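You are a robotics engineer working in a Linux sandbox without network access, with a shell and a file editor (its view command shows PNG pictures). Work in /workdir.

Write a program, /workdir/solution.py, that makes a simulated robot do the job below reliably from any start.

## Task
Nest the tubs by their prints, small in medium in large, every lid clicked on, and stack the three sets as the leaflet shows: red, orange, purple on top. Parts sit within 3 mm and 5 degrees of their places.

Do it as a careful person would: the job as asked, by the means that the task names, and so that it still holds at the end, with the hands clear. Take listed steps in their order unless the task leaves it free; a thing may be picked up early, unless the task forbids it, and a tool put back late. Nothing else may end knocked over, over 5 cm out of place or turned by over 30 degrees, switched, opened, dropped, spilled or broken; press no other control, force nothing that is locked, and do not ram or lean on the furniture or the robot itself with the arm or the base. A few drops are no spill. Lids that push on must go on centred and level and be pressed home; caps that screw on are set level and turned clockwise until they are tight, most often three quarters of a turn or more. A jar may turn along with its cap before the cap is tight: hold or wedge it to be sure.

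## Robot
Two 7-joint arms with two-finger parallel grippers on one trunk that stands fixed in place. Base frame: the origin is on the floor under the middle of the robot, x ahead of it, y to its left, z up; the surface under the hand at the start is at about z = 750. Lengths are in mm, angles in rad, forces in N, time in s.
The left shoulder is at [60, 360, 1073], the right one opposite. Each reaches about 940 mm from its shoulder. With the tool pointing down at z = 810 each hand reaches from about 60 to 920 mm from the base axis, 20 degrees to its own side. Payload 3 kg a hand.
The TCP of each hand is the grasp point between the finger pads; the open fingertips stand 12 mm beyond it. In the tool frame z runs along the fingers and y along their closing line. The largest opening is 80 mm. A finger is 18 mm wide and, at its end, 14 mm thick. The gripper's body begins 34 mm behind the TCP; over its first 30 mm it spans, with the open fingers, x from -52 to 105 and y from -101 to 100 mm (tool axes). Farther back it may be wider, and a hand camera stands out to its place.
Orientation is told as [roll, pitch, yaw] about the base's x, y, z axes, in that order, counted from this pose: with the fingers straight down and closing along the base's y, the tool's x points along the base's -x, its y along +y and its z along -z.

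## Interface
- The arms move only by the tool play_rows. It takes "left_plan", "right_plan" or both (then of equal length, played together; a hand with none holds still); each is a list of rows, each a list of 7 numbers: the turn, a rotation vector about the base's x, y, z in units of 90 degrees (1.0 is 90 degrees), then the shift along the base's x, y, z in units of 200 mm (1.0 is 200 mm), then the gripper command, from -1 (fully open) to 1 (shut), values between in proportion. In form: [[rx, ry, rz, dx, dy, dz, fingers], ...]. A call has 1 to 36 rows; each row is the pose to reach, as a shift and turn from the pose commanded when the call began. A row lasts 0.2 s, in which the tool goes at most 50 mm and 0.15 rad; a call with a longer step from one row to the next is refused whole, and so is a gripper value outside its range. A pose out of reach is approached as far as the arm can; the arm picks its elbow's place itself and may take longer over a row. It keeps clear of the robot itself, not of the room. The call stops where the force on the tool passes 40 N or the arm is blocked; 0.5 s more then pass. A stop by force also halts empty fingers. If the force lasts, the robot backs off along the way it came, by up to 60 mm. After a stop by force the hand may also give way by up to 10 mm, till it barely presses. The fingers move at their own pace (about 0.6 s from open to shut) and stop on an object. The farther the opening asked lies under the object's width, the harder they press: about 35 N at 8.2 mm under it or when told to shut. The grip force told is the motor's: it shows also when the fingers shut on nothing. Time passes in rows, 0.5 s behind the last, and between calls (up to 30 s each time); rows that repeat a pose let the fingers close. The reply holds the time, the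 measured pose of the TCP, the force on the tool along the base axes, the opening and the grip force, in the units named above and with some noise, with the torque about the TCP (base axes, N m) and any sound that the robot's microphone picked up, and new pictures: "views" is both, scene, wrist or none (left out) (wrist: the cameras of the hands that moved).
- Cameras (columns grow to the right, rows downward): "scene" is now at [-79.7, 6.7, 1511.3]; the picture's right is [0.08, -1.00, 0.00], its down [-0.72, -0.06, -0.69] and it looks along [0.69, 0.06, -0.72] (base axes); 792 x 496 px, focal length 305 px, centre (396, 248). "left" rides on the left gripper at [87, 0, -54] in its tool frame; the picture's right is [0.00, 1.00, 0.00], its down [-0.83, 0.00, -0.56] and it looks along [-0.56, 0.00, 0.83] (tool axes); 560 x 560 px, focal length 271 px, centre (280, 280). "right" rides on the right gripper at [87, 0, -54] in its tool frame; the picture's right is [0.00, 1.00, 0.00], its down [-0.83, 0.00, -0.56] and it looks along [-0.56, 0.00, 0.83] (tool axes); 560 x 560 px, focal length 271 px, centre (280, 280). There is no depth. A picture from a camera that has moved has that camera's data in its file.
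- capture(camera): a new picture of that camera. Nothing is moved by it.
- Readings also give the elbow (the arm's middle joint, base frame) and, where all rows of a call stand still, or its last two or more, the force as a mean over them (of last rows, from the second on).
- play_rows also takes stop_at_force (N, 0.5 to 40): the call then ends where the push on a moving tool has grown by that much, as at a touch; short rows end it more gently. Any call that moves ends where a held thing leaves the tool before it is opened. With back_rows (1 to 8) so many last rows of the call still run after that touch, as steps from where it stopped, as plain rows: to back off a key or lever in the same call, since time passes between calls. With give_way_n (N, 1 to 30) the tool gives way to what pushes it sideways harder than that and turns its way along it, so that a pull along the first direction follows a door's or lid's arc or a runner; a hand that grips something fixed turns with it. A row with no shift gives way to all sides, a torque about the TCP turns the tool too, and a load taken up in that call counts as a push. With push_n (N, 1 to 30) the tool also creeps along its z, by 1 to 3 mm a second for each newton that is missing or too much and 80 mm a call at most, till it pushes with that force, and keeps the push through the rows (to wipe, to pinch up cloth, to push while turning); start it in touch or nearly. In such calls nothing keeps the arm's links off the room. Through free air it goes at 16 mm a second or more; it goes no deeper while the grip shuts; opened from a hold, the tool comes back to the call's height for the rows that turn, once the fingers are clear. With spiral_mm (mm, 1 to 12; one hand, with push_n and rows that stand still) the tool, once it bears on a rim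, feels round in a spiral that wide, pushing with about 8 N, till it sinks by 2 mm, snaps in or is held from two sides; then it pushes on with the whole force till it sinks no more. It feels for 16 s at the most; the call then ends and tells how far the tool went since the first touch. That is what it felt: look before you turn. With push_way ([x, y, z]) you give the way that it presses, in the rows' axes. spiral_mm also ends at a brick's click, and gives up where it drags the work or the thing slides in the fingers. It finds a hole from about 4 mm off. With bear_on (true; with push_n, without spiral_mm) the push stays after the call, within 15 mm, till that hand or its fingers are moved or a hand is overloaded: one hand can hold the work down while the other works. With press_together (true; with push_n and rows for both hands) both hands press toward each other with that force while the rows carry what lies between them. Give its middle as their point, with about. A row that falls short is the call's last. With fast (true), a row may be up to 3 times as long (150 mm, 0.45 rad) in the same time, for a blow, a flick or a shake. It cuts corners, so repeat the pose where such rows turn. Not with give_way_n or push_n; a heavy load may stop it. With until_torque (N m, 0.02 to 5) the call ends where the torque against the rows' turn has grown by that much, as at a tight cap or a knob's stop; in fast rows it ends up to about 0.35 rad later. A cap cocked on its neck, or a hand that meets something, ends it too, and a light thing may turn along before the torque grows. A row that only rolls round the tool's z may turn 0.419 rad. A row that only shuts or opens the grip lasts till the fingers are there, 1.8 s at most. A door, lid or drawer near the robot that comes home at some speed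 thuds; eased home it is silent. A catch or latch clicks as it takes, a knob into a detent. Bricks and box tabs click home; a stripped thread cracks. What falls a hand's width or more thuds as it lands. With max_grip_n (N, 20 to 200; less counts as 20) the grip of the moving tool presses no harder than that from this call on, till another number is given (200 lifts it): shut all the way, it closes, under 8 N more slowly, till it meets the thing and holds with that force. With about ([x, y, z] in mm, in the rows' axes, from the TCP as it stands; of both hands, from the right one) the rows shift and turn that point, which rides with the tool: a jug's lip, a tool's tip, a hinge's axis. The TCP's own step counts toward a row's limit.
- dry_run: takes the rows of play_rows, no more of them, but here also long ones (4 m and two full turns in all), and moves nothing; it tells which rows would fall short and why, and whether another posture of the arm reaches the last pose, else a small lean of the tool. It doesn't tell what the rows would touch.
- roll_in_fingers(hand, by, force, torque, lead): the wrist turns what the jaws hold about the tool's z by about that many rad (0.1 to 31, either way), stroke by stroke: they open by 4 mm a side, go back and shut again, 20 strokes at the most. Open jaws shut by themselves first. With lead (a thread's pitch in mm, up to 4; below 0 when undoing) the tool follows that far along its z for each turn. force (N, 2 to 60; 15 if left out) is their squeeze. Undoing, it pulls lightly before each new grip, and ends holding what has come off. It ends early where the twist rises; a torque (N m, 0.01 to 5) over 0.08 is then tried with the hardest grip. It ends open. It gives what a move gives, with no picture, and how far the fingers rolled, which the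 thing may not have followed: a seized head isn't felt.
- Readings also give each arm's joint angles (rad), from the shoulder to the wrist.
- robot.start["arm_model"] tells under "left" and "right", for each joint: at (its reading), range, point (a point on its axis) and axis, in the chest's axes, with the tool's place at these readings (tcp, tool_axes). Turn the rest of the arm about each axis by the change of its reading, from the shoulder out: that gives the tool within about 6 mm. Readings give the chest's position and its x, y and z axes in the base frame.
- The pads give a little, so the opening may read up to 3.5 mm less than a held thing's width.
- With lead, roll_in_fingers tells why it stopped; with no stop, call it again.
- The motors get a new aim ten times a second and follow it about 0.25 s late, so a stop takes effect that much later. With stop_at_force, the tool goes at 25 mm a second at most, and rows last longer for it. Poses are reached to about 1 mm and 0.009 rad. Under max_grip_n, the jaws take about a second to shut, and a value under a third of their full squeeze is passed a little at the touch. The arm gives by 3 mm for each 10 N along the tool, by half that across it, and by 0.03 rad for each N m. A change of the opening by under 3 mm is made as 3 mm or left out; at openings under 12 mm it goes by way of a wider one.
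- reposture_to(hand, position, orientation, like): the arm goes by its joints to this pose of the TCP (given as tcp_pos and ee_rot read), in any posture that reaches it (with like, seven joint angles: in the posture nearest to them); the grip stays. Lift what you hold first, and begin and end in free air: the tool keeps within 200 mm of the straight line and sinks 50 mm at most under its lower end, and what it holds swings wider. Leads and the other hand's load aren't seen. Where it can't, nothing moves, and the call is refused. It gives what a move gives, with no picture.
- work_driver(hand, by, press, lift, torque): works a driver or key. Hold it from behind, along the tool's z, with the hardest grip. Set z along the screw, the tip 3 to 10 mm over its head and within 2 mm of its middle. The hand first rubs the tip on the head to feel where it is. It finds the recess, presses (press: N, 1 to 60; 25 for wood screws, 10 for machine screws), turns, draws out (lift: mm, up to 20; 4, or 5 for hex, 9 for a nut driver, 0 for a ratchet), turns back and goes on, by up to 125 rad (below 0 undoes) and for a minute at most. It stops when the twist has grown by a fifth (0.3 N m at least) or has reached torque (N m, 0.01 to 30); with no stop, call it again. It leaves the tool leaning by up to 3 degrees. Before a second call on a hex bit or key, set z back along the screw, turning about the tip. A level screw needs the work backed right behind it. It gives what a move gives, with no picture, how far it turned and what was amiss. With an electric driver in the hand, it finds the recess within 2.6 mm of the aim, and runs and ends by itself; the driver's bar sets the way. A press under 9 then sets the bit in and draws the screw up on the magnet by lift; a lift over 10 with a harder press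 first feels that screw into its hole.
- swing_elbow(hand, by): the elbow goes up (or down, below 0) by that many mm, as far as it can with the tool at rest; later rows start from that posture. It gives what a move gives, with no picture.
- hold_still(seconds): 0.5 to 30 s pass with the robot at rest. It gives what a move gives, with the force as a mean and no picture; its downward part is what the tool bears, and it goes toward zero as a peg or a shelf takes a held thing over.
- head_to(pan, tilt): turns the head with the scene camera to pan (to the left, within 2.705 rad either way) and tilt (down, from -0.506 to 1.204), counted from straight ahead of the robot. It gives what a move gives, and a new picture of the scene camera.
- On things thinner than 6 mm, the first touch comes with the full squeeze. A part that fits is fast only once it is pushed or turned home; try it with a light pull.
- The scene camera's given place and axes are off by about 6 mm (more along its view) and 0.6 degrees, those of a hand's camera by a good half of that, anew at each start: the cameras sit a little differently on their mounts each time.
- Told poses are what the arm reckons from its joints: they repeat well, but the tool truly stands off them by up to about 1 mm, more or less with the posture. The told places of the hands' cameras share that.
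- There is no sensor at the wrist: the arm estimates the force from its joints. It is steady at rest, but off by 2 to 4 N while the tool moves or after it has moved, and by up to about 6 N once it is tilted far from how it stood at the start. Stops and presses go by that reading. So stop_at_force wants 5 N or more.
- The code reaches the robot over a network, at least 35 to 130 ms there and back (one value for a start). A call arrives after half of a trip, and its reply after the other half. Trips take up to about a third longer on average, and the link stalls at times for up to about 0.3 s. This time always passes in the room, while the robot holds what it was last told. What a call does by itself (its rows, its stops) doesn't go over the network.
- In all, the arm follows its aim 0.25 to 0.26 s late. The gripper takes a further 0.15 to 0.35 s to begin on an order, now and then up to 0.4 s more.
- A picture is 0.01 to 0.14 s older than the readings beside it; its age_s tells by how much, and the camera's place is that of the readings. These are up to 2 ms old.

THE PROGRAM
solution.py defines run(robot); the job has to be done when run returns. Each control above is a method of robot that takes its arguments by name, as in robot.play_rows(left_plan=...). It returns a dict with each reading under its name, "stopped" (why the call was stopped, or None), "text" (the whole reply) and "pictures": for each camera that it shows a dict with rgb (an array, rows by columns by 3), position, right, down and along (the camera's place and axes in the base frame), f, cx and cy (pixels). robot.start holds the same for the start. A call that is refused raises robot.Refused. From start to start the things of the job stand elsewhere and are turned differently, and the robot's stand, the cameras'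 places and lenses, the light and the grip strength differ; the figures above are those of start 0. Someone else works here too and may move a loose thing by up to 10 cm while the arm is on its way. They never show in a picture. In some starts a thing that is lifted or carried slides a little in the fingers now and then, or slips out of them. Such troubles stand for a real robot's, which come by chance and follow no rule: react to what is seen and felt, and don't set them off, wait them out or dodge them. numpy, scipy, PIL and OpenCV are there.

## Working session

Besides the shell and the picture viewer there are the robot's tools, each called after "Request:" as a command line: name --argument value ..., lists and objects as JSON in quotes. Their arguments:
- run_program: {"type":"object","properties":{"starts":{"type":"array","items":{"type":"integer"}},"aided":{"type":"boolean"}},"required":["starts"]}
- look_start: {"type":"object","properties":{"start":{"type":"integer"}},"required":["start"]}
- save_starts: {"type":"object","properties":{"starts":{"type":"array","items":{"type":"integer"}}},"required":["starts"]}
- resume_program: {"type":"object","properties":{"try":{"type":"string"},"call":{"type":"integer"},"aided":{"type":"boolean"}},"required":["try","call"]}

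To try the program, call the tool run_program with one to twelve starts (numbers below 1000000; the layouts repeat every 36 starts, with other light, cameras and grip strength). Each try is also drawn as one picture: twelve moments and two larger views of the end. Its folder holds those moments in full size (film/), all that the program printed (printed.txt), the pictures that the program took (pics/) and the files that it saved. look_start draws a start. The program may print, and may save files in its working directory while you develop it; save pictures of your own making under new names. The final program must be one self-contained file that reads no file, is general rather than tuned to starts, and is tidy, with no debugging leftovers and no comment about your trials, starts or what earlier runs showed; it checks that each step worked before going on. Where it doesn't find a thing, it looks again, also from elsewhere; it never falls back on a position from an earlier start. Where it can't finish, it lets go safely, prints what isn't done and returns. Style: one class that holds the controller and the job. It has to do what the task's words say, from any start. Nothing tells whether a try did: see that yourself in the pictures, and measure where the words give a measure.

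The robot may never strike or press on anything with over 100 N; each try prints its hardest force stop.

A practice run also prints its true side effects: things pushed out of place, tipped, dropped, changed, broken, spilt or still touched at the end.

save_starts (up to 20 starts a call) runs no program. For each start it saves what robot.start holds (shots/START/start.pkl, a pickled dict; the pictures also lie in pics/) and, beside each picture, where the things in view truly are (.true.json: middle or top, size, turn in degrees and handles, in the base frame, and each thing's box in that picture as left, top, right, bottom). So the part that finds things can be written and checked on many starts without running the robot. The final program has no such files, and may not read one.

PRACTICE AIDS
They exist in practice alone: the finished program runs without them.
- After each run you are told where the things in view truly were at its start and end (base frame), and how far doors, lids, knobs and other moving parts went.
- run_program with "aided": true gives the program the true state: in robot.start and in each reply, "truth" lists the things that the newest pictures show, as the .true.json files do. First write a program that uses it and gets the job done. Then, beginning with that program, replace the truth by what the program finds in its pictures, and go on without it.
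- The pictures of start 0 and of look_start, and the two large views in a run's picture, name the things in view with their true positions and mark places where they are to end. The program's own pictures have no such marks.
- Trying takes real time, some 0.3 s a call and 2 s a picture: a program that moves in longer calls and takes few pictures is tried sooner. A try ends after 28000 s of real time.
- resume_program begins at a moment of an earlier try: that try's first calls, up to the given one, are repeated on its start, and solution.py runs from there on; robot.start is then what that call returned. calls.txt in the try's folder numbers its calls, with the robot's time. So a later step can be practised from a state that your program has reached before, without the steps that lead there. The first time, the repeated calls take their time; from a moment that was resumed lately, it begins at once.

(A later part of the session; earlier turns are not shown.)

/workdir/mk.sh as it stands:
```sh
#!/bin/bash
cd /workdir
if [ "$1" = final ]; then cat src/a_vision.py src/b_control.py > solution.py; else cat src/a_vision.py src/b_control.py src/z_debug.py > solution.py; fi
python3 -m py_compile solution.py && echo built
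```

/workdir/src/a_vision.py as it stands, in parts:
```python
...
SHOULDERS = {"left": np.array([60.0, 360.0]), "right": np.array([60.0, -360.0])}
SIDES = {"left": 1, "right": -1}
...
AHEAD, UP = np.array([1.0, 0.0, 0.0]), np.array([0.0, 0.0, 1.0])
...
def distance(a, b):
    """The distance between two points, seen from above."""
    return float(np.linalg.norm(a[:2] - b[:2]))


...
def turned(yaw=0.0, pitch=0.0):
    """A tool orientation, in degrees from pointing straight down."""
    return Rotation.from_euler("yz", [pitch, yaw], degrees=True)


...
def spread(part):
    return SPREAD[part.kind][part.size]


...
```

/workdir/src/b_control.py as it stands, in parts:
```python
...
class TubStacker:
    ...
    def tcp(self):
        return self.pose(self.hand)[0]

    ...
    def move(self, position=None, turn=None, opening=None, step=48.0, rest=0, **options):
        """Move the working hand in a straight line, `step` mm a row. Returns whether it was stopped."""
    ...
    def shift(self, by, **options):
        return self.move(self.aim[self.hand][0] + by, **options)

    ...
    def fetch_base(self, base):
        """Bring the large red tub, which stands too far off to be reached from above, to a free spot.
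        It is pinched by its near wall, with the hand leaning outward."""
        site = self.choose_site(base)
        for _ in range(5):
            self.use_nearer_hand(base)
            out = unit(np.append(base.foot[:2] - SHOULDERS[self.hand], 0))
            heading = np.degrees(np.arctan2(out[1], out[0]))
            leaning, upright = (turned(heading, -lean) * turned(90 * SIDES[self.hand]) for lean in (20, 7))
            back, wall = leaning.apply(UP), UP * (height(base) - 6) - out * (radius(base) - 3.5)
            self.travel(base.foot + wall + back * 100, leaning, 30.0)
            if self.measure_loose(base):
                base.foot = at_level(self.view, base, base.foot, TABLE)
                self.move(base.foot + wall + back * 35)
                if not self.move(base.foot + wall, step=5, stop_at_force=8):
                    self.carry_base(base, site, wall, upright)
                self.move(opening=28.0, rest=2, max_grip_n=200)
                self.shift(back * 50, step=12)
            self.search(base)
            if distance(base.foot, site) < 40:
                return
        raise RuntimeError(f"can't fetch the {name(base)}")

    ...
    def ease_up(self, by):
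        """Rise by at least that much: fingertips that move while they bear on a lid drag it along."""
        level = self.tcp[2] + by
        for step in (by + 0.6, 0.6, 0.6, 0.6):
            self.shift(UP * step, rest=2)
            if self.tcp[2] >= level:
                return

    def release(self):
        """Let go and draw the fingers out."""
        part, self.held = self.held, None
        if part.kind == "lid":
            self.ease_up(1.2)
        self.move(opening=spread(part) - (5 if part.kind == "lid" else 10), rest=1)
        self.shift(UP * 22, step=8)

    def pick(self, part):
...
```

```bash
cd /workdir && ./mk.sh; grep RESULT runs/027_start59/log.txt | sort -s -k2,2; cat runs/027_start59/printed.txt | tail
```

```text
built
RESULT A load 1.3 lift 2.0 M [1. 0.] yaw 0.0 S-M [-1.  0.] | S-M [1. 0.] [1. 0.] [1. 0.] [1. 1.] [0. 1.] M-L [-1.  0.]
RESULT A load 2.8 lift 2.3 M [0. 0.] yaw 0.0 S-M [-1.  0.] | S-M [1. 2.] [1. 2.] [0. 2.] [0. 2.] [-1.  2.] M-L [0. 0.]
RESULT A load 2.9 lift 2.0 M [0. 0.] yaw 0.0 S-M [0. 1.] | S-M [-1.  1.] [-1.  2.] [-1.  2.] [-1.  1.] [-1.  2.] M-L [ 0. -1.]
RESULT A load 0.4 lift 1.9 M [-1.  0.] yaw 0.0 S-M [1. 0.] | S-M [-1.  2.] [-2.  2.] [-1.  2.] [-2.  2.] [-1.  2.] M-L [-1. -1.]
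RESULT A load 2.3 lift 2.1 M [1. 0.] yaw 0.0 S-M [0. 0.] | S-M [-2.  3.] [-1.  3.] [-1.  3.] [-2.  3.] [-2.  3.] M-L [-1. -1.]
RESULT C load 2.3 lift 0.1 M [1. 0.] yaw 0.0 S-M [-1.  0.] | S-M [ 0. -2.] [ 0. -2.] [ 1. -2.] [ 1. -2.] [ 0. -2.] M-L [0. 1.]
RESULT C load 3.6 lift 0.0 M [ 0. -2.] yaw 0.0 S-M [0. 1.] | S-M [ 0. -2.] [ 0. -1.] [ 0. -1.] [ 1. -1.] [1. 0.] M-L [-1. -2.]
RESULT C load 3.7 lift 0.0 M [ 0. -1.] yaw 0.0 S-M [0. 1.] | S-M [0. 1.] [0. 1.] [0. 1.] [1. 0.] [1. 1.] M-L [-2.  0.]
RESULT C load 2.5 lift 0.6 M [0. 0.] yaw 0.0 S-M [0. 0.] | S-M [0. 1.] [0. 2.] [1. 1.] [1. 1.] [1. 1.] M-L [-2.  1.]
RESULT C load 4.6 lift 0.0 M [0. 1.] yaw 0.0 S-M [ 0. -1.] | S-M [-1.  2.] [-1.  2.] [0. 2.] [0. 2.] [0. 1.] M-L [-2.  0.]
RESULT C load 4.9 lift -0.1 M [-1.  0.] yaw 0.0 S-M [0. 0.] | S-M [-1.  1.] [-1.  1.] [0. 1.] [0. 1.] [0. 1.] M-L [-2. -1.]
RESULT C load 4.2 lift 0.0 M [0. 1.] yaw 0.0 S-M [ 0. -1.] | S-M [-1.  2.] [-1.  2.] [-1.  2.] [-1.  2.] [-1.  1.] M-L [-1.  0.]
RESULT C load 1.6 lift 0.0 M [0. 0.] yaw 0.0 S-M [0. 0.] | S-M [-1.  1.] [-1.  1.] [-1.  2.] [-1.  2.] [-1.  2.] M-L [-1. -1.]
RESULT C load 2.9 lift 0.0 M [ 0. -1.] yaw 0.0 S-M [0. 0.] | S-M [-1.  2.] [-1.  2.] [-1.  2.] [-1.  3.] [-1.  3.] M-L [-1. -2.]
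RESULT C load 1.6 lift 0.2 M [ 0. -1.] yaw 0.0 S-M [1. 0.] | S-M [-2.  3.] [-2.  3.] [-1.  3.] [-2.  3.] [-1.  3.] M-L [-1.  0.]
RESULT D load 1.6 lift 0.7 M [0. 0.] yaw 0.0 S-M [ 0. -1.] | S-M [ 0. -2.] [ 1. -1.] [ 0. -1.] [ 1. -1.] [ 1. -2.] M-L [0. 0.]
RESULT D load 3.4 lift 1.0 M [0. 0.] yaw 0.0 S-M [0. 0.] | S-M [1. 0.] [1. 0.] [1. 0.] [1. 0.] [1. 0.] M-L [0. 0.]
RESULT D load 3.5 lift 0.3 M [0. 1.] yaw 0.0 S-M [-1.  0.] | S-M [1. 1.] [1. 1.] [1. 2.] [1. 1.] [0. 1.] M-L [0. 2.]
RESULT D load 3.4 lift 0.8 M [-1.  1.] yaw -1.0 S-M [ 0. -1.] | S-M [1. 1.] [0. 1.] [0. 1.] [0. 2.] [0. 1.] M-L [-1.  0.]
RESULT D load 2.1 lift 0.9 M [0. 0.] yaw 0.0 S-M [0. 0.] | S-M [0. 1.] [0. 1.] [-1.  2.] [0. 1.] [0. 1.] M-L [-2. -1.]
RESULT D load 1.0 lift 0.8 M [-1.  0.] yaw 0.0 S-M [0. 0.] | S-M [0. 1.] [-1.  2.] [-1.  2.] [0. 2.] [0. 2.] M-L [-1.  0.]
RESULT D load 3.4 lift 0.6 M [0. 0.] yaw 0.0 S-M [0. 0.] | S-M [-1.  1.] [-1.  2.] [-1.  2.] [-1.  1.] [-1.  1.] M-L [-1. -1.]
RESULT D load 1.4 lift 0.7 M [0. 0.] yaw 0.0 S-M [0. 0.] | S-M [-1.  2.] [-2.  2.] [-1.  2.] [-2.  2.] [-2.  2.] M-L [-1. -1.]
RESULT D load 3.7 lift 0.8 M [1. 0.] yaw 0.0 S-M [-1.  0.] | S-M [-1.  3.] [-2.  2.] [-2.  2.] [-1.  3.] [-2.  3.] M-L [0. 0.]
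RESULT D load 1.3 lift 0.9 M [0. 0.] yaw 0.0 S-M [0. 0.] | S-M [-1.  3.] [-1.  4.] [-2.  3.] [-1.  3.] [-1.  3.] M-L [-1.  0.]
RESULT E load 2.8 lift 0.0 M [ 0. -1.] yaw 0.0 S-M [0. 0.] | S-M [ 1. -2.] [ 1. -2.] [ 0. -1.] [ 0. -2.] [ 0. -2.] M-L [ 0. -1.]
RESULT E load 3.0 lift 0.0 M [0. 0.] yaw 0.0 S-M [0. 0.] | S-M [1. 0.] [1. 0.] [1. 0.] [1. 0.] [1. 0.] M-L [-1.  0.]
RESULT E load 3.9 lift 0.0 M [1. 0.] yaw 0.0 S-M [-1.  0.] | S-M [0. 1.] [1. 1.] [1. 1.] [1. 1.] [0. 1.] M-L [-1.  0.]
RESULT E load 1.1 lift 0.0 M [ 0. -1.] yaw 1.0 S-M [0. 1.] | S-M [0. 1.] [1. 1.] [0. 1.] [1. 1.] [1. 2.] M-L [-1. -2.]
RESULT E load 3.5 lift 0.0 M [0. 1.] yaw 0.0 S-M [ 0. -1.] | S-M [0. 1.] [0. 1.] [-1.  2.] [-1.  2.] [-1.  1.] M-L [-1.  1.]
RESULT E load 2.5 lift 0.0 M [0. 0.] yaw 0.0 S-M [ 0. -1.] | S-M [0. 2.] [-1.  2.] [-1.  2.] [-1.  2.] [-1.  1.] M-L [-1.  0.]
RESULT E load 0.8 lift 0.0 M [0. 0.] yaw 0.0 S-M [0. 0.] | S-M [-1.  1.] [-1.  2.] [-1.  2.] [-1.  1.] [-1.  1.] M-L [-1.  0.]
RESULT E load 4.2 lift 0.0 M [0. 0.] yaw 0.0 S-M [0. 0.] | S-M [-2.  2.] [-1.  2.] [-2.  1.] [-1.  2.] [-1.  2.] M-L [-2. -1.]
RESULT E load 1.9 lift 0.0 M [ 0. -1.] yaw 0.0 S-M [0. 1.] | S-M [-2.  3.] [-2.  2.] [-2.  2.] [-2.  2.] [-2.  3.] M-L [-2. -1.]
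RESULT E load 0.3 lift 0.0 M [0. 0.] yaw 0.0 S-M [0. 0.] | S-M [-1.  3.] [-1.  3.] [-2.  3.] [-2.  3.] [-2.  3.] M-L [-2.  0.]
```

```bash
cd /workdir && awk '/^fetch_base/,/^calibrate/' runs/025_start37/log.txt | cut -c1-250 | head -90
```

```text
fetch_base large red tub
choose_site large red tub
  choose_site => [463.96 -20.   750.  ]
  #26 t=38 l [490.7, 570.7, 1059.8] [0.0, -0.002, 0.001] F[0.8, -0.7, 0.0] w80.1 0.1 q[-0.42 -0.19 -0.04]  
  #27 t=40 l [399.8, 450.5, 1059.2] [0.004, -0.004, 0.001] F[0.7, -0.3, -0.3] w80.1 0.0 q[-0.36 -0.61  0.1 ]  
  #28 t=42 r [768.5, -71.9, 1059.7] [0.347, 0.0, -1.187] F[-0.8, -0.9, -0.2] w29.6 0.1 q[0.22 0.52 0.21]  
  #29 t=44 r [769.0, -73.0, 908.0] [0.347, 0.0, -1.187] F[-0.4, -0.2, 0.5] w29.6 0.1 q[0.25 0.71 0.15]  
  #30 capture pic11
     fit large red tub from [850.45 -39.89 752.5 ] -> [857.74 -37.8  747.27] 0.71 ('TRUE', [856.0, -41.0], [750.0, 818.0], 0)
  #31 t=45 r [793.7, -61.5, 845.4] [0.349, 0.0, -1.187] F[-1.3, 0.5, 0.1] w29.6 0.3 q[0.26 0.91 0.15]  
       TRUTH rLt(917,-39,784|68 t0 y-76)
  #32 t=48 r [805.8, -57.5, 812.6] [0.349, 0.0, -1.187] F[-0.3, -1.0, 1.0] w29.6 0.1 q[0.28 1.01 0.14]  
carry_base large red tub   
  #33 t=51 r [805.8, -57.6, 812.4] [0.347, 0.0, -1.187] F[-0.3, -1.2, 1.0] w0.0 29.9 q[0.28 1.01 0.14]  
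  carry_base => None
  #34 t=52 r [805.8, -57.6, 812.4] [0.347, 0.0, -1.187] F[-0.2, -1.1, 1.0] w28.1 0.1 q[0.28 1.01 0.14]  
  #35 t=54 r [789.3, -63.8, 858.2] [0.347, 0.0, -1.187] F[-0.2, -0.5, -0.2] w28.1 0.1 q[0.26 0.86 0.15]  
search large red tub
  #36 t=56 r [789.2, -64.0, 1029.5] [0.345, 0.0, -1.187] F[-0.1, -0.2, -0.8] w28.1 0.1 q[0.25 0.63 0.17]  
  #37 t=58 r [746.9, -84.7, 1029.3] [0.0, 0.002, 0.005] F[0.5, -0.3, -0.6] w79.8 0.1 q[0.12 0.7  0.4 ]  
  #38 capture pic12
  search => None
  #39 t=62 r [826.1, -68.6, 1030.1] [0.353, 0.002, -1.213] F[-1.0, -1.4, 0.2] w29.9 0.1 q[0.26 0.76 0.16]  
  #40 t=63 r [825.9, -69.4, 908.5] [0.352, 0.0, -1.21] F[0.6, -0.9, 0.3] w29.9 0.0 q[0.25 0.89 0.16]  
  #41 capture pic13
     fit large red tub from [908.31 -38.16 752.5 ] -> [919.57 -36.37 747.29] 0.74 ('TRUE', [917.0, -39.0], [750.0, 818.0], 0)
  #42 t=64 r [855.3, -58.7, 846.5] [0.352, 0.002, -1.21] F[-0.7, -0.2, 0.0] w29.9 0.1 q[0.28 1.15 0.15]  
  #43 t=66 r [866.9, -55.0, 812.4] [0.349, 0.0, -1.208] F[0.5, -0.7, 0.9] w29.9 0.0 q[0.3  1.34 0.14]  
carry_base large red tub   
  #44 t=70 r [866.2, -54.7, 812.1] [0.347, 0.0, -1.208] F[-0.1, -0.6, 1.1] w3.1 19.3 q[0.3  1.34 0.14]  
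       TRUTH rLt(923,-33,796|91 t12 y-71)
  #45 t=71 r [836.0, -53.7, 841.1] [0.345, 0.0, -1.208] F[-0.4, -1.4, -0.6] w3.1 19.3 q[0.29 1.07 0.13]  
       TRUTH rLt(892,-32,825|91 t12 y-71)
  #46 t=72 r [803.9, -52.5, 842.4] [0.126, -0.002, -1.208] F[1.7, 0.6, -1.7] w3.1 20.5 q[0.31 1.07 0.14]  
       TRUTH rLt(856,-33,813|70 t1 y-71)
  #47 t=75 r [413.6, -39.0, 841.8] [0.124, -0.001, -1.209] F[0.0, -1.0, -1.7] w3.1 19.9 q[ 0.95  0.22 -0.2 ]  
       TRUTH rLt(465,-19,813|70 t1 y-71)
  #48 t=77 r [413.9, -38.9, 823.6] [0.126, 0.0, -1.209] F[-1.2, -0.7, -0.1] w3.1 19.3 q[ 1.05  0.28 -0.28]  
       TRUTH rLt(466,-19,794|70 t1 y-71)
  #49 t=80 r [414.1, -38.1, 813.1] [0.126, 0.0, -1.209] F[-1.0, -0.4, 0.6] w3.1 19.6 q[ 1.08  0.32 -0.29]  stopped in row 11 (right hand): the force on the tool changed by as mu
       TRUTH rLt(466,-18,784|69 t0 y-71)
  carry_base => None
  #50 t=81 r [414.4, -39.2, 812.7] [0.126, 0.0, -1.208] F[-0.7, -0.1, -0.6] w28.1 0.1 q[ 1.08  0.32 -0.29]  
       TRUTH rLt(466,-19,784|68 t0 y-71)
  #51 t=83 r [397.9, -45.2, 859.5] [0.126, 0.0, -1.208] F[-0.3, 0.0, -0.7] w28.1 0.0 q[ 1.2   0.14 -0.42]  
search large red tub
  #52 t=84 r [397.2, -45.5, 1030.1] [0.126, 0.0, -1.208] F[-0.3, -0.3, 0.0] w28.1 0.0 q[ 0.95 -0.27 -0.18]  
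  #53 t=87 r [474.1, -21.0, 1030.1] [-0.004, 0.004, 0.002] F[0.3, -0.7, -1.1] w80.1 0.0 q[ 0.99  0.01 -0.3 ]  
  #54 capture pic14
  search => None
  fetch_base => None
calibrate large red tub
```

```bash
cd /workdir && python3 - <<'EOF'
def sub(path, old, new):
    s = open(path).read()
    assert s.count(old) == 1, (path, old, s.count(old))
    open(path, "w").write(s.replace(old, new))
B = "src/b_control.py"
sub(B, """        for step in (by + 0.6, 0.6, 0.6, 0.6):
            self.shift(UP * step, rest=2)
            if self.tcp[2] >= level:
                return
""", """        for step in [by + 0.3] + [0.4] * 8:
            self.shift(UP * step, rest=2)
            if self.tcp[2] >= level:
                return
""")
sub(B, """        \"\"\"Let go and draw the fingers out.\"\"\"
        part, self.held = self.held, None
        if part.kind == "lid":
            self.ease_up(1.2)
        self.move(opening=spread(part) - (5 if part.kind == "lid" else 10), rest=1)
        self.shift(UP * 22, step=8)
""", """        \"\"\"Let go gently, since a jolt shifts the tubs inside, and draw the fingers out.\"\"\"
        part, self.held = self.held, None
        if part.kind == "lid" and part.size != "large":
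            self.ease_up(0.5)
        self.move(opening=spread(part) - 2.2, rest=2)
        self.shift(UP * 2.5, rest=1)
        self.move(opening=spread(part) - 8, rest=1)
        self.shift(UP * 20, step=8)
""")
sub(B, """            leaning, upright = (turned(heading, -lean) * turned(90 * SIDES[self.hand]) for lean in (20, 7))
""", """            slant = np.interp(distance(base.foot, SHOULDERS[self.hand]), (915, 975), (20, 40))
            leaning, upright = (turned(heading, -lean) * turned(90 * SIDES[self.hand]) for lean in (slant, 7))
""")
EOF
./mk.sh
```

```text
built
```

Request:
run_program --starts '[38,39,40,41,42,43,54,60,66,55,44,45]' --aided true

```text
start 38: the program ran to its end; ended at 910 s after 710 calls; force stops 0; side effects: none; picture: runs/028_start38/film.png
truly, at the start (base frame, mm): large printed tub middle [843.0, 2.0, 784.0], turned 62.0 degrees; medium printed tub middle [681.0, 136.0, 778.0], turned -93.0 degrees; small printed tub middle [534.0, 216.0, 772.0], turned -177.0 degrees; large orange print tub middle [716.0, 561.0, 789.0], turned -90.0 degrees; medium orange print tub middle [631.0, 419.0, 783.0], turned -90.0 degrees; small orange print tub middle [485.0, 579.0, 777.0], turned -90.0 degrees; large grape print tub middle [714.0, -351.0, 789.0], turned -89.0 degrees; medium grape print tub middle [627.0, -210.0, 783.0], turned -89.0 degrees; small grape print tub middle [483.0, -372.0, 777.0], turned -89.0 degrees; large lid middle [685.0, 271.0, 755.0], turned -84.0 degrees; medium lid middle [607.0, -64.0, 755.0], turned -93.0 degrees; small lid middle [579.0, 42.0, 755.0], turned -90.0 degrees; large orange lid middle [506.0, 433.0, 760.0], turned -90.0 degrees; medium orange lid middle [592.0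, 569.0, 760.0], turned -90.0 degrees; small orange lid middle [734.0, 417.0, 760.0], turned -90.0 degrees; large purple lid middle [502.0, -226.0, 760.0], turned -89.0 degrees
truly, at the end (base frame, mm): large printed tub middle [387.0, -15.0, 784.0], turned 67.0 degrees; medium printed tub middle [387.0, -17.0, 781.0], turned -97.0 degrees; large orange print tub middle [387.0, -15.0, 850.0], turned -142.0 degrees; medium orange print tub middle [387.0, -15.0, 847.0], turned -90.0 degrees; large grape print tub middle [387.0, -15.0, 917.0], turned -34.0 degrees; medium grape print tub middle [388.0, -15.0, 914.0], turned -89.0 degrees; small grape print tub middle [387.0, -15.0, 911.0], turned 1.0 degrees; large lid middle [387.0, -15.0, 816.0], turned -159.0 degrees; large orange lid middle [387.0, -15.0, 882.0], turned -90.0 degrees; large purple lid middle [387.0, -14.0, 949.0], turned -88.0 degrees; medium purple lid middle [388.0, -15.0, 940.0], turned 1.0 degrees; small purple lid middle [387.0, -15.0, 931.0], turned -89.0 degrees; porridge oats box middle [532.0, -540.0, 857.0], turned -63.0 degrees; orange tub tray middle [609.0, 464.0, 756.0], turned -90.0 degrees; kitchen scale tare button middle [284.0, 667.0, 769.0], slid to -0.0 (shut 0.0, open 2.0); kitchen scale middle [370.0, 722.0, 759.0], turned -90.0 degrees
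truly, parts that move: kitchen scale tare button slides from 0 (shut) to 2 (open) mm: -0 at the start, -0 to -0 on the way, -0 at the end
The medium red tub is in place, 0.8 mm from its seat.
The small red tub is in place, 0.8 mm from its seat.
The small red lid is in place, 0.3 mm from its seat.
The medium red lid is in place, 0.9 mm from its seat.
The large red lid is in place, 0.0 mm from its seat.
The large orange tub is in place, 0.2 mm from its seat.
The medium orange tub is in place, 0.3 mm from its seat.
The small orange tub is in place, 1.6 mm from its seat.
The small orange lid is in place, 0.2 mm from its seat.
The medium orange lid is in place, 0.3 mm from its seat.
The large orange lid is in place, 0.0 mm from its seat.
The large purple tub is in place, 0.2 mm from its seat.
The medium purple tub is in place, 0.5 mm from its seat.
The small purple tub is in place, 1.0 mm from its seat.
The small purple lid is in place, 0.7 mm from its seat.
The medium purple lid is in place, 0.7 mm from its seat.
The large purple lid is in place, 0.0 mm from its seat.
All three sets are nested, closed and stacked.
calls 710 time 910.2 cpu 27

start 39: the program ran to its end; ended at 1012 s after 804 calls; force stops 0; side effects: none; picture: runs/028_start39/film.png
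truly, at the start (base frame, mm): large printed tub middle [827.0, -77.0, 784.0], turned 71.0 degrees; medium printed tub middle [738.0, 74.0, 778.0], turned -96.0 degrees; small printed tub middle [594.0, 224.0, 772.0], turned -123.0 degrees; large orange print tub middle [753.0, 510.0, 789.0], turned -90.0 degrees; medium orange print tub middle [669.0, 368.0, 783.0], turned -90.0 degrees; small orange print tub middle [522.0, 526.0, 777.0], turned -90.0 degrees; large grape print tub middle [745.0, -422.0, 789.0], turned -92.0 degrees; medium grape print tub middle [665.0, -277.0, 783.0], turned -92.0 degrees; small grape print tub middle [514.0, -432.0, 777.0], turned -92.0 degrees; large lid middle [746.0, 219.0, 755.0], turned -95.0 degrees; medium lid middle [653.0, -122.0, 755.0], turned -96.0 degrees; small lid middle [605.0, 26.0, 755.0], turned -99.0 degrees; large orange lid middle [544.0, 381.0, 760.0], turned -90.0 degrees; medium orange lid middle [629.0, 517.0, 760.0], turned -90.0 degrees; small orange lid middle [772.0, 366.0, 760.0], turned -90.0 degrees; large purple lid middle [540.0, -287.0, 760.0], turned -92.0 degrees
truly, at the end (base frame, mm): large printed tub middle [424.0, -77.0, 784.0], turned 61.0 degrees; medium printed tub middle [424.0, -76.0, 781.0], turned -107.0 degrees; small printed tub middle [425.0, -75.0, 778.0], turned -133.0 degrees; large orange print tub middle [424.0, -77.0, 850.0], turned -144.0 degrees; medium orange print tub middle [422.0, -76.0, 847.0], turned -89.0 degrees; large grape print tub middle [424.0, -76.0, 917.0], turned -36.0 degrees; medium grape print tub middle [423.0, -77.0, 914.0], turned -92.0 degrees; small grape print tub middle [422.0, -78.0, 911.0], turned -2.0 degrees; large lid middle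 [424.0, -77.0, 816.0], turned -125.0 degrees; large orange lid middle [424.0, -76.0, 882.0], turned -90.0 degrees; large purple lid middle [424.0, -76.0, 948.0], turned -92.0 degrees; medium purple lid middle [423.0, -77.0, 939.0], turned -2.0 degrees; small purple lid middle [422.0, -78.0, 930.0], turned -92.0 degrees; porridge oats box middle [582.0, -590.0, 857.0], turned -63.0 degrees; kitchen scale tare button middle [334.0, 617.0, 769.0], slid to -0.0 (shut 0.0, open 2.0); kitchen scale middle [420.0, 672.0, 759.0], turned -90.0 degrees
truly, parts that move: kitchen scale tare button slides from 0 (shut) to 2 (open) mm: -0 at the start, -0 to -0 on the way, -0 at the end
The medium red tub is in place, 0.8 mm from its seat.
The small red tub is in place, 0.2 mm from its seat.
The small red lid is in place, 1.3 mm from its seat.
The medium red lid is in place, 0.2 mm from its seat.
The large red lid is in place, 0.0 mm from its seat.
The large orange tub is in place, 1.0 mm from its seat.
The medium orange tub is in place, 0.1 mm from its seat.
The small orange tub is in place, 1.2 mm from its seat.
The small orange lid is in place, 1.0 mm from its seat.
The medium orange lid is in place, 1.1 mm from its seat.
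The large orange lid is in place, 0.0 mm from its seat.
The large purple tub is in place, 1.2 mm from its seat.
The medium purple tub is in place, 1.5 mm from its seat.
The small purple tub is in place, 1.0 mm from its seat.
The small purple lid is in place, 0.8 mm from its seat.
The medium purple lid is in place, 1.0 mm from its seat.
The large purple lid is in place, 0.0 mm from its seat.
All three sets are nested, closed and stacked.
calls 804 time 1011.6 cpu 26

start 40: the program ran to its end; ended at 875 s after 693 calls; force stops 0; side effects: none; picture: runs/028_start40/film.png
truly, at the start (base frame, mm): large printed tub middle [848.0, -25.0, 784.0], turned -19.0 degrees; medium printed tub middle [724.0, 132.0, 778.0], turned -92.0 degrees; small printed tub middle [577.0, 219.0, 772.0], turned -107.0 degrees; large orange print tub middle [716.0, 561.0, 789.0], turned -90.0 degrees; medium orange print tub middle [631.0, 419.0, 783.0], turned -90.0 degrees; small orange print tub middle [485.0, 579.0, 777.0], turned -90.0 degrees; large grape print tub middle [686.0, -361.0, 789.0], turned -94.0 degrees; medium grape print tub middle [610.0, -214.0, 783.0], turned -94.0 degrees; small grape print tub middle [454.0, -364.0, 777.0], turned -94.0 degrees; large lid middle [714.0, 274.0, 755.0], turned -90.0 degrees; medium lid middle [654.0, -69.0, 755.0], turned -92.0 degrees; small lid middle [541.0, 62.0, 755.0], turned -107.0 degrees; large orange lid middle [506.0, 433.0, 760.0], turned -90.0 degrees; medium orange lid middle [592.0, 569.0, 760.0], turned -90.0 degrees; small orange lid middle [734.0, 417.0, 760.0], turned -90.0 degrees; large purple lid middle [484.0, -220.0, 760.0], turned -94.0 degrees
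truly, at the end (base frame, mm): large printed tub middle [360.0, -29.0, 784.0], turned -21.0 degrees; medium printed tub middle [359.0, -29.0, 781.0], turned -93.0 degrees; large orange print tub middle [360.0, -29.0, 850.0], turned -146.0 degrees; medium orange print tub middle [359.0, -29.0, 847.0], turned -92.0 degrees; large grape print tub middle [360.0, -29.0, 917.0], turned -38.0 degrees; medium grape print tub middle [360.0, -29.0, 914.0], turned -94.0 degrees; small grape print tub middle [360.0, -30.0, 911.0], turned -7.0 degrees; large lid middle [360.0, -29.0, 816.0], turned -127.0 degrees; large orange lid middle [360.0, -29.0, 882.0], turned -93.0 degrees; large purple lid middle [360.0, -29.0, 948.0], turned -93.0 degrees; medium purple lid middle [360.0, -29.0, 939.0], turned -4.0 degrees; small purple lid middle [360.0, -30.0, 930.0], turned -99.0 degrees; porridge oats box middle [532.0, -540.0, 857.0], turned -63.0 degrees; orange tub tray middle [610.0, 495.0, 756.0], turned -90.0 degrees; kitchen scale tare button middle [284.0, 667.0, 769.0], slid to -0.0 (shut 0.0, open 2.0); grape tub tray middle [584.0, -288.0, 756.0], turned -94.0 degrees
truly, parts that move: kitchen scale tare button slides from 0 (shut) to 2 (open) mm: -0 at the start, -0 to -0 on the way, -0 at the end
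The medium red tub is in place, 0.2 mm from its seat.
The small red tub is in place, 0.5 mm from its seat.
The small red lid is in place, 0.6 mm from its seat.
The medium red lid is in place, 0.7 mm from its seat.
The large red lid is in place, 0.0 mm from its seat.
The large orange tub is in place, 0.5 mm from its seat.
The medium orange tub is in place, 0.2 mm from its seat.
The small orange tub is in place, 0.5 mm from its seat.
The small orange lid is in place, 0.5 mm from its seat.
The medium orange lid is in place, 0.9 mm from its seat.
The large orange lid is in place, 0.0 mm from its seat.
The large purple tub is in place, 0.3 mm from its seat.
The medium purple tub is in place, 0.6 mm from its seat.
The small purple tub is in place, 0.7 mm from its seat.
The small purple lid is in place, 0.6 mm from its seat.
The medium purple lid is in place, 0.2 mm from its seat.
The large purple lid is in place, 0.0 mm from its seat.
All three sets are nested, closed and stacked.
calls 693 time 875.0 cpu 25

start 41: the program ran to its end; ended at 922 s after 736 calls; force stops 0; side effects: none; picture: runs/028_start41/film.png
truly, at the start (base frame, mm): large printed tub middle [855.0, 9.0, 784.0], turned -154.0 degrees; medium printed tub middle [720.0, 188.0, 778.0], turned -90.0 degrees; small printed tub middle [591.0, 268.0, 772.0], turned -95.0 degrees; large orange print tub middle [766.0, 611.0, 789.0], turned -90.0 degrees; medium orange print tub middle [681.0, 469.0, 783.0], turned -90.0 degrees; small orange print tub middle [535.0, 629.0, 777.0], turned -90.0 degrees; large grape print tub middle [740.0, -298.0, 789.0], turned -90.0 degrees; medium grape print tub middle [654.0, -157.0, 783.0], turned -90.0 degrees; small grape print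 tub middle [509.0, -318.0, 777.0], turned -90.0 degrees; large lid middle [728.0, 329.0, 755.0], turned -90.0 degrees; medium lid middle [656.0, -16.0, 755.0], turned -90.0 degrees; small lid middle [589.0, 107.0, 755.0], turned -95.0 degrees; large orange lid middle [556.0, 483.0, 760.0], turned -90.0 degrees; medium orange lid middle [642.0, 619.0, 760.0], turned -90.0 degrees; small orange lid middle [784.0, 467.0, 760.0], turned -90.0 degrees; large purple lid middle [529.0, -172.0, 760.0], turned -90.0 degrees
truly, at the end (base frame, mm): large printed tub middle [413.0, 23.0, 784.0], turned -151.0 degrees; medium printed tub middle [413.0, 24.0, 781.0], turned -90.0 degrees; large orange print tub middle [413.0, 23.0, 850.0], turned -143.0 degrees; medium orange print tub middle [413.0, 24.0, 847.0], turned -88.0 degrees; large grape print tub middle [413.0, 24.0, 917.0], turned -36.0 degrees; medium grape print tub middle [413.0, 23.0, 914.0], turned -90.0 degrees; small grape print tub middle [414.0, 23.0, 911.0], turned -1.0 degrees; large lid middle [413.0, 23.0, 816.0], turned -162.0 degrees; large orange lid middle [413.0, 24.0, 882.0], turned -89.0 degrees; large purple lid middle [413.0, 24.0, 948.0], turned -90.0 degrees; medium purple lid middle [413.0, 23.0, 939.0], turned 0.0 degrees; small purple lid middle [414.0, 23.0, 930.0], turned -91.0 degrees; porridge oats box middle [582.0, -490.0, 857.0], turned -63.0 degrees; kitchen scale tare button middle [334.0, 717.0, 769.0], slid to -0.0 (shut 0.0, open 2.0); orange tub tray middle [660.0, 545.0, 756.0], turned -90.0 degrees; kitchen scale middle [420.0, 772.0, 759.0], turned -90.0 degrees
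truly, parts that move: kitchen scale tare button slides from 0 (shut) to 2 (open) mm: -0 at the start, -0 to -0 on the way, -0 at the end
The medium red tub is in place, 0.6 mm from its seat.
The small red tub is in place, 0.7 mm from its seat.
The small red lid is in place, 0.5 mm from its seat.
The medium red lid is in place, 0.5 mm from its seat.
The large red lid is in place, 0.0 mm from its seat.
The large orange tub is in place, 0.3 mm from its seat.
The medium orange tub is in place, 0.6 mm from its seat.
The small orange tub is in place, 0.9 mm from its seat.
The small orange lid is in place, 0.3 mm from its seat.
The medium orange lid is in place, 0.9 mm from its seat.
The large orange lid is in place, 0.0 mm from its seat.
The large purple tub is in place, 0.1 mm from its seat.
The medium purple tub is in place, 1.1 mm from its seat.
The small purple tub is in place, 1.1 mm from its seat.
The small purple lid is in place, 0.4 mm from its seat.
The medium purple lid is in place, 0.1 mm from its seat.
The large purple lid is in place, 0.0 mm from its seat.
All three sets are nested, closed and stacked.
calls 736 time 922.2 cpu 28

start 42: the program ran to its end; ended at 90 s after 60 calls; force stops 0; side effects: none; picture: runs/028_start42/film.png
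truly, at the start (base frame, mm): large printed tub middle [827.0, -46.0, 784.0], turned 86.0 degrees; medium printed tub middle [720.0, 138.0, 778.0], turned -90.0 degrees; small printed tub middle [595.0, 203.0, 772.0], turned -89.0 degrees; large orange print tub middle [766.0, 561.0, 789.0], turned -90.0 degrees; medium orange print tub middle [681.0, 419.0, 783.0], turned -90.0 degrees; small orange print tub middle [535.0, 579.0, 777.0], turned -90.0 degrees; large grape print tub middle [767.0, -345.0, 789.0], turned -87.0 degrees; medium grape print tub middle [675.0, -208.0, 783.0], turned -87.0 degrees; small grape print tub middle [537.0, -375.0, 777.0], turned -87.0 degrees; large lid middle [736.0, 276.0, 755.0], turned -92.0 degrees; medium lid middle [656.0, -66.0, 755.0], turned -90.0 degrees; small lid middle [610.0, 43.0, 755.0], turned -89.0 degrees; large orange lid middle [556.0, 433.0, 760.0], turned -90.0 degrees; medium orange lid middle [642.0, 569.0, 760.0], turned -90.0 degrees; small orange lid middle [784.0, 417.0, 760.0], turned -90.0 degrees; large purple lid middle [551.0, -228.0, 760.0], turned -87.0 degrees
truly, at the end (base frame, mm): large printed tub middle [827.0, -46.0, 784.0], turned 86.0 degrees; medium printed tub middle [720.0, 138.0, 778.0], turned -90.0 degrees; small printed tub middle [595.0, 203.0, 772.0], turned -89.0 degrees; large orange print tub middle [766.0, 561.0, 789.0], turned -90.0 degrees; medium orange print tub middle [681.0, 419.0, 783.0], turned -90.0 degrees; small orange print tub middle [535.0, 579.0, 777.0], turned -90.0 degrees; large grape print tub middle [767.0, -345.0, 789.0], turned -87.0 degrees; medium grape print tub middle [675.0, -208.0, 783.0], turned -87.0 degrees; small grape print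 tub middle [537.0, -375.0, 777.0], turned -87.0 degrees; large lid middle [736.0, 276.0, 755.0], turned -92.0 degrees; medium lid middle [656.0, -66.0, 755.0], turned -90.0 degrees; small lid middle [610.0, 43.0, 755.0], turned -89.0 degrees; large orange lid middle [556.0, 433.0, 760.0], turned -90.0 degrees; medium orange lid middle [642.0, 569.0, 760.0], turned -90.0 degrees; small orange lid middle [784.0, 417.0, 760.0], turned -90.0 degrees; large purple lid middle [551.0, -228.0, 760.0], turned -87.0 degrees
Stopped: can't fetch the large red tub. Not in place: large red tub, medium red tub, small red tub, small red lid, medium red lid, large red lid, large orange tub, medium orange tub, small orange tub, small orange lid, medium orange lid, large orange lid, large purple tub, medium purple tub, small purple tub, small purple lid, medium purple lid, large purple lid
calls 60 time 89.9 cpu 15

start 43: the program ran to its end; ended at 893 s after 679 calls; force stops 0; side effects: none; picture: runs/028_start43/film.png
truly, at the start (base frame, mm): large printed tub middle [808.0, -94.0, 784.0], turned 22.0 degrees; medium printed tub middle [686.0, 82.0, 778.0], turned -87.0 degrees; small printed tub middle [545.0, 172.0, 772.0], turned -86.0 degrees; large orange print tub middle [716.0, 511.0, 789.0], turned -90.0 degrees; medium orange print tub middle [631.0, 369.0, 783.0], turned -90.0 degrees; small orange print tub middle [485.0, 529.0, 777.0], turned -90.0 degrees; large grape print tub middle [687.0, -403.0, 789.0], turned -90.0 degrees; medium grape print tub middle [601.0, -261.0, 783.0], turned -90.0 degrees; small grape print tub middle [456.0, -421.0, 777.0], turned -90.0 degrees; large lid middle [685.0, 217.0, 755.0], turned -93.0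 degrees; medium lid middle [633.0, -125.0, 755.0], turned -87.0 degrees; small lid middle [570.0, 14.0, 755.0], turned -86.0 degrees; large orange lid middle [506.0, 383.0, 760.0], turned -90.0 degrees; medium orange lid middle [592.0, 519.0, 760.0], turned -90.0 degrees; small orange lid middle [734.0, 367.0, 760.0], turned -90.0 degrees; large purple lid middle [476.0, -275.0, 760.0], turned -90.0 degrees
truly, at the end (base frame, mm): large printed tub middle [369.0, -27.0, 784.0], turned 21.0 degrees; medium printed tub middle [368.0, -27.0, 781.0], turned -85.0 degrees; large orange print tub middle [369.0, -27.0, 850.0], turned -144.0 degrees; medium orange print tub middle [370.0, -28.0, 847.0], turned -90.0 degrees; large grape print tub middle [369.0, -27.0, 917.0], turned -38.0 degrees; medium grape print tub middle [369.0, -27.0, 914.0], turned -90.0 degrees; large lid middle [369.0, -27.0, 816.0], turned -164.0 degrees; large orange lid middle [369.0, -27.0, 882.0], turned -91.0 degrees; large purple lid middle [370.0, -27.0, 948.0], turned -90.0 degrees; medium purple lid middle [369.0, -27.0, 939.0], turned -1.0 degrees; small purple lid middle [369.0, -29.0, 930.0], turned -90.0 degrees; porridge oats box middle [532.0, -590.0, 857.0], turned -63.0 degrees; kitchen scale tare button middle [284.0, 617.0, 769.0], slid to -0.0 (shut 0.0, open 2.0); orange tub tray middle [610.0, 445.0, 756.0], turned -90.0 degrees; kitchen scale middle [370.0, 672.0, 759.0], turned -90.0 degrees; grape tub tray middle [581.0, -337.0, 756.0], turned -90.0 degrees
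truly, parts that move: kitchen scale tare button slides from 0 (shut) to 2 (open) mm: -0 at the start, -0 to -0 on the way, -0 at the end
The medium red tub is in place, 0.9 mm from its seat.
The small red tub is in place, 0.6 mm from its seat.
The small red lid is in place, 0.4 mm from its seat.
The medium red lid is in place, 1.0 mm from its seat.
The large red lid is in place, 0.0 mm from its seat.
The large orange tub is in place, 0.3 mm from its seat.
The medium orange tub is in place, 0.7 mm from its seat.
The small orange tub is in place, 1.2 mm from its seat.
The small orange lid is in place, 0.9 mm from its seat.
The medium orange lid is in place, 0.5 mm from its seat.
The large orange lid is in place, 0.0 mm from its seat.
The large purple tub is in place, 0.2 mm from its seat.
The medium purple tub is in place, 0.4 mm from its seat.
The small purple tub is in place, 0.3 mm from its seat.
The small purple lid is in place, 0.8 mm from its seat.
The medium purple lid is in place, 0.6 mm from its seat.
The large purple lid is in place, 0.0 mm from its seat.
All three sets are nested, closed and stacked.
calls 679 time 893.1 cpu 25

start 54: the program ran to its end; ended at 1091 s after 830 calls; force stops 1, the hardest at 108 N; side effects: none; picture: runs/028_start54/film.png
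truly, at the start (base frame, mm): large printed tub middle [882.0, -97.0, 784.0], turned -29.0 degrees; medium printed tub middle [777.0, 89.0, 778.0], turned -91.0 degrees; small printed tub middle [655.0, 120.0, 772.0], turned -166.0 degrees; large orange print tub middle [816.0, 511.0, 789.0], turned -90.0 degrees; medium orange print tub middle [731.0, 369.0, 783.0], turned -90.0 degrees; small orange print tub middle [585.0, 529.0, 777.0], turned -90.0 degrees; large grape print tub middle [804.0, -397.0, 789.0], turned -89.0 degrees; medium grape print tub middle [717.0, -256.0, 783.0], turned -89.0 degrees; small grape print tub middle [573.0, -417.0, 777.0], turned -89.0 degrees; large lid middle [791.0, 220.0, 755.0], turned -91.0 degrees; medium lid middle [711.0, -113.0, 755.0], turned -91.0 degrees; small lid middle [657.0, 1.0, 755.0], turned -102.0 degrees; large orange lid middle [606.0, 383.0, 760.0], turned -90.0 degrees; medium orange lid middle [692.0, 519.0, 760.0], turned -90.0 degrees; small orange lid middle [834.0, 367.0, 760.0], turned -90.0 degrees; large purple lid middle [592.0, -271.0, 760.0], turned -89.0 degrees
truly, at the end (base frame, mm): large printed tub middle [477.0, -88.0, 784.0], turned -23.0 degrees; medium printed tub middle [478.0, -87.0, 781.0], turned -87.0 degrees; small printed tub middle [477.0, -87.0, 778.0], turned -162.0 degrees; large orange print tub middle [477.0, -88.0, 850.0], turned -87.0 degrees; medium orange print tub middle [477.0, -89.0, 847.0], turned -87.0 degrees; small orange print tub middle [476.0, -89.0, 844.0], turned -176.0 degrees; large grape print tub middle [478.0, -88.0, 917.0], turned -36.0 degrees; medium grape print tub middle [478.0, -88.0, 914.0], turned -90.0 degrees; small grape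 print tub middle [478.0, -89.0, 911.0], turned 0.0 degrees; large lid middle [477.0, -88.0, 816.0], turned -158.0 degrees; large orange lid middle [477.0, -88.0, 882.0], turned -52.0 degrees; large purple lid middle [478.0, -88.0, 948.0], turned -89.0 degrees; medium purple lid middle [478.0, -88.0, 939.0], turned 1.0 degrees; small purple lid middle [478.0, -89.0, 930.0], turned -89.0 degrees; kitchen scale tare button middle [384.0, 617.0, 769.0], slid to -0.0 (shut 0.0, open 2.0); porridge oats box middle [632.0, -590.0, 857.0], turned -63.0 degrees
truly, parts that move: kitchen scale tare button slides from 0 (shut) to 2 (open) mm: -0 at the start, -0 to -0 on the way, -0 at the end
The medium red tub is in place, 0.4 mm from its seat.
The small red tub is in place, 1.1 mm from its seat.
The small red lid is in place, 0.8 mm from its seat.
The medium red lid is in place, 0.7 mm from its seat.
The large red lid is in place, 0.0 mm from its seat.
The large orange tub is in place, 1.1 mm from its seat.
The medium orange tub is in place, 1.3 mm from its seat.
The small orange tub is in place, 1.0 mm from its seat.
The small orange lid is in place, 0.6 mm from its seat.
The medium orange lid is in place, 0.4 mm from its seat.
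The large orange lid is in place, 0.0 mm from its seat.
The large purple tub is in place, 0.8 mm from its seat.
The medium purple tub is in place, 0.9 mm from its seat.
The small purple tub is in place, 0.8 mm from its seat.
The small purple lid is in place, 0.6 mm from its seat.
The medium purple lid is in place, 1.0 mm from its seat.
The large purple lid is in place, 0.0 mm from its seat.
All three sets are nested, closed and stacked.
calls 830 time 1091.3 cpu 31

start 60: the program ran to its end; ended at 989 s after 799 calls; force stops 0; side effects: none; picture: runs/028_start60/film.png
truly, at the start (base frame, mm): large printed tub middle [880.0, 6.0, 784.0], turned 142.0 degrees; medium printed tub middle [693.0, 122.0, 778.0], turned -91.0 degrees; small printed tub middle [560.0, 250.0, 772.0], turned 83.0 degrees; large orange print tub middle [716.0, 561.0, 789.0], turned -90.0 degrees; medium orange print tub middle [631.0, 419.0, 783.0], turned -90.0 degrees; small orange print tub middle [485.0, 579.0, 777.0], turned -90.0 degrees; large grape print tub middle [676.0, -353.0, 789.0], turned -89.0 degrees; medium grape print tub middle [589.0, -212.0, 783.0], turned -89.0 degrees; small grape print tub middle [445.0, -374.0, 777.0], turned -89.0 degrees; large lid middle [692.0, 273.0, 755.0], turned -85.0 degrees; medium lid middle [624.0, -80.0, 755.0], turned -91.0 degrees; small lid middle [573.0, 76.0, 755.0], turned -91.0 degrees; large orange lid middle [506.0, 433.0, 760.0], turned -90.0 degrees; medium orange lid middle [592.0, 569.0, 760.0], turned -90.0 degrees; small orange lid middle [734.0, 417.0, 760.0], turned -90.0 degrees; large purple lid middle [465.0, -228.0, 760.0], turned -89.0 degrees
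truly, at the end (base frame, mm): large printed tub middle [374.0, -4.0, 784.0], turned 142.0 degrees; medium printed tub middle [373.0, -4.0, 781.0], turned -94.0 degrees; large orange print tub middle [374.0, -4.0, 850.0], turned -124.0 degrees; medium orange print tub middle [374.0, -4.0, 847.0], turned -90.0 degrees; large grape print tub middle [374.0, -4.0, 917.0], turned -36.0 degrees; medium grape print tub middle [374.0, -4.0, 914.0], turned -89.0 degrees; small grape print tub middle [374.0, -6.0, 911.0], turned 1.0 degrees; large lid middle [374.0, -4.0, 816.0], turned -159.0 degrees; large orange lid middle [374.0, -4.0, 882.0], turned -90.0 degrees; large purple lid middle [374.0, -4.0, 948.0], turned -89.0 degrees; medium purple lid middle [374.0, -4.0, 939.0], turned 1.0 degrees; small purple lid middle [374.0, -6.0, 930.0], turned -89.0 degrees; porridge oats box middle [532.0, -540.0, 857.0], turned -63.0 degrees; orange tub tray middle [610.0, 495.0, 756.0], turned -90.0 degrees; kitchen scale tare button middle [284.0, 667.0, 769.0], slid to -0.0 (shut 0.0, open 2.0); grape tub tray middle [569.0, -288.0, 756.0], turned -89.0 degrees
truly, parts that move: kitchen scale tare button slides from 0 (shut) to 2 (open) mm: -0 at the start, -0 to -0 on the way, -0 at the end
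The medium red tub is in place, 1.2 mm from its seat.
The small red tub is in place, 0.4 mm from its seat.
The small red lid is in place, 0.8 mm from its seat.
The medium red lid is in place, 0.5 mm from its seat.
The large red lid is in place, 0.0 mm from its seat.
The large orange tub is in place, 0.5 mm from its seat.
The medium orange tub is in place, 1.3 mm from its seat.
The small orange tub is in place, 0.5 mm from its seat.
The small orange lid is in place, 0.5 mm from its seat.
The medium orange lid is in place, 0.3 mm from its seat.
The large orange lid is in place, 0.0 mm from its seat.
The large purple tub is in place, 0.5 mm from its seat.
The medium purple tub is in place, 0.7 mm from its seat.
The small purple tub is in place, 1.1 mm from its seat.
The small purple lid is in place, 0.8 mm from its seat.
The medium purple lid is in place, 0.4 mm from its seat.
The large purple lid is in place, 0.0 mm from its seat.
All three sets are nested, closed and stacked.
calls 799 time 989.0 cpu 27

start 66: the program ran to its end; ended at 1106 s after 917 calls; force stops 0; side effects: none; picture: runs/028_start66/film.png
truly, at the start (base frame, mm): large printed tub middle [905.0, -81.0, 784.0], turned -171.0 degrees; medium printed tub middle [770.0, 88.0, 778.0], turned -90.0 degrees; small printed tub middle [631.0, 231.0, 772.0], turned 172.0 degrees; large orange print tub middle [816.0, 511.0, 789.0], turned -90.0 degrees; medium orange print tub middle [731.0, 369.0, 783.0], turned -90.0 degrees; small orange print tub middle [585.0, 529.0, 777.0], turned -90.0 degrees; large grape print tub middle [811.0, -392.0, 789.0], turned -91.0 degrees; medium grape print tub middle [730.0, -248.0, 783.0], turned -91.0 degrees; small grape print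 tub middle [580.0, -404.0, 777.0], turned -91.0 degrees; large lid middle [773.0, 227.0, 755.0], turned -87.0 degrees; medium lid middle [706.0, -116.0, 755.0], turned -90.0 degrees; small lid middle [655.0, 33.0, 755.0], turned -92.0 degrees; large orange lid middle [606.0, 383.0, 760.0], turned -90.0 degrees; medium orange lid middle [692.0, 519.0, 760.0], turned -90.0 degrees; small orange lid middle [834.0, 367.0, 760.0], turned -90.0 degrees; large purple lid middle [604.0, -259.0, 760.0], turned -91.0 degrees
truly, at the end (base frame, mm): large printed tub middle [486.0, -67.0, 784.0], turned -179.0 degrees; medium printed tub middle [485.0, -66.0, 781.0], turned -93.0 degrees; small printed tub middle [487.0, -66.0, 778.0], turned 170.0 degrees; large orange print tub middle [486.0, -67.0, 850.0], turned -142.0 degrees; medium orange print tub middle [486.0, -65.0, 847.0], turned -89.0 degrees; large grape print tub middle [486.0, -67.0, 917.0], turned -37.0 degrees; medium grape print tub middle [486.0, -66.0, 914.0], turned -91.0 degrees; small grape print tub middle [487.0, -67.0, 911.0], turned -1.0 degrees; large lid middle [486.0, -67.0, 816.0], turned -162.0 degrees; large orange lid middle [486.0, -67.0, 882.0], turned -90.0 degrees; large purple lid middle [486.0, -67.0, 948.0], turned -92.0 degrees; medium purple lid middle [486.0, -66.0, 939.0], turned 0.0 degrees; small purple lid middle [487.0, -67.0, 930.0], turned -91.0 degrees; kitchen scale tare button middle [384.0, 617.0, 769.0], slid to -0.0 (shut 0.0, open 2.0); porridge oats box middle [632.0, -590.0, 857.0], turned -63.0 degrees; kitchen scale middle [470.0, 672.0, 759.0], turned -90.0 degrees
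truly, parts that move: kitchen scale tare button slides from 0 (shut) to 2 (open) mm: -0 at the start, -0 to -0 on the way, -0 at the end
The medium red tub is in place, 1.6 mm from its seat.
The small red tub is in place, 0.5 mm from its seat.
The small red lid is in place, 1.0 mm from its seat.
The medium red lid is in place, 0.2 mm from its seat.
The large red lid is in place, 0.0 mm from its seat.
The large orange tub is in place, 0.5 mm from its seat.
The medium orange tub is in place, 0.6 mm from its seat.
The small orange tub is in place, 1.4 mm from its seat.
The small orange lid is in place, 0.8 mm from its seat.
The medium orange lid is in place, 0.8 mm from its seat.
The large orange lid is in place, 0.0 mm from its seat.
The large purple tub is in place, 0.1 mm from its seat.
The medium purple tub is in place, 1.1 mm from its seat.
The small purple tub is in place, 1.0 mm from its seat.
The small purple lid is in place, 0.1 mm from its seat.
The medium purple lid is in place, 0.3 mm from its seat.
The large purple lid is in place, 0.0 mm from its seat.
All three sets are nested, closed and stacked.
calls 917 time 1105.7 cpu 29

start 55: the program ran to its end; ended at 950 s after 720 calls; force stops 0; side effects: none; picture: runs/028_start55/film.png
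truly, at the start (base frame, mm): large printed tub middle [744.0, -225.0, 784.0], turned 94.0 degrees; medium printed tub middle [670.0, -62.0, 778.0], turned -90.0 degrees; small printed tub middle [562.0, 26.0, 772.0], turned -97.0 degrees; large orange print tub middle [716.0, 361.0, 789.0], turned -90.0 degrees; medium orange print tub middle [631.0, 219.0, 783.0], turned -90.0 degrees; small orange print tub middle [485.0, 379.0, 777.0], turned -90.0 degrees; large grape print tub middle [675.0, -561.0, 789.0], turned -90.0 degrees; medium grape print tub middle [590.0, -420.0, 783.0], turned -90.0 degrees; small grape print tub middle [444.0, -581.0, 777.0], turned -90.0 degrees; large lid middle [700.0, 77.0, 755.0], turned -92.0 degrees; medium lid middle [606.0, -266.0, 755.0], turned -90.0 degrees; small lid middle [553.0, -134.0, 755.0], turned -97.0 degrees; large orange lid middle [506.0, 233.0, 760.0], turned -90.0 degrees; medium orange lid middle [592.0, 369.0, 760.0], turned -90.0 degrees; small orange lid middle [734.0, 217.0, 760.0], turned -90.0 degrees; large purple lid middle [465.0, -434.0, 760.0], turned -90.0 degrees
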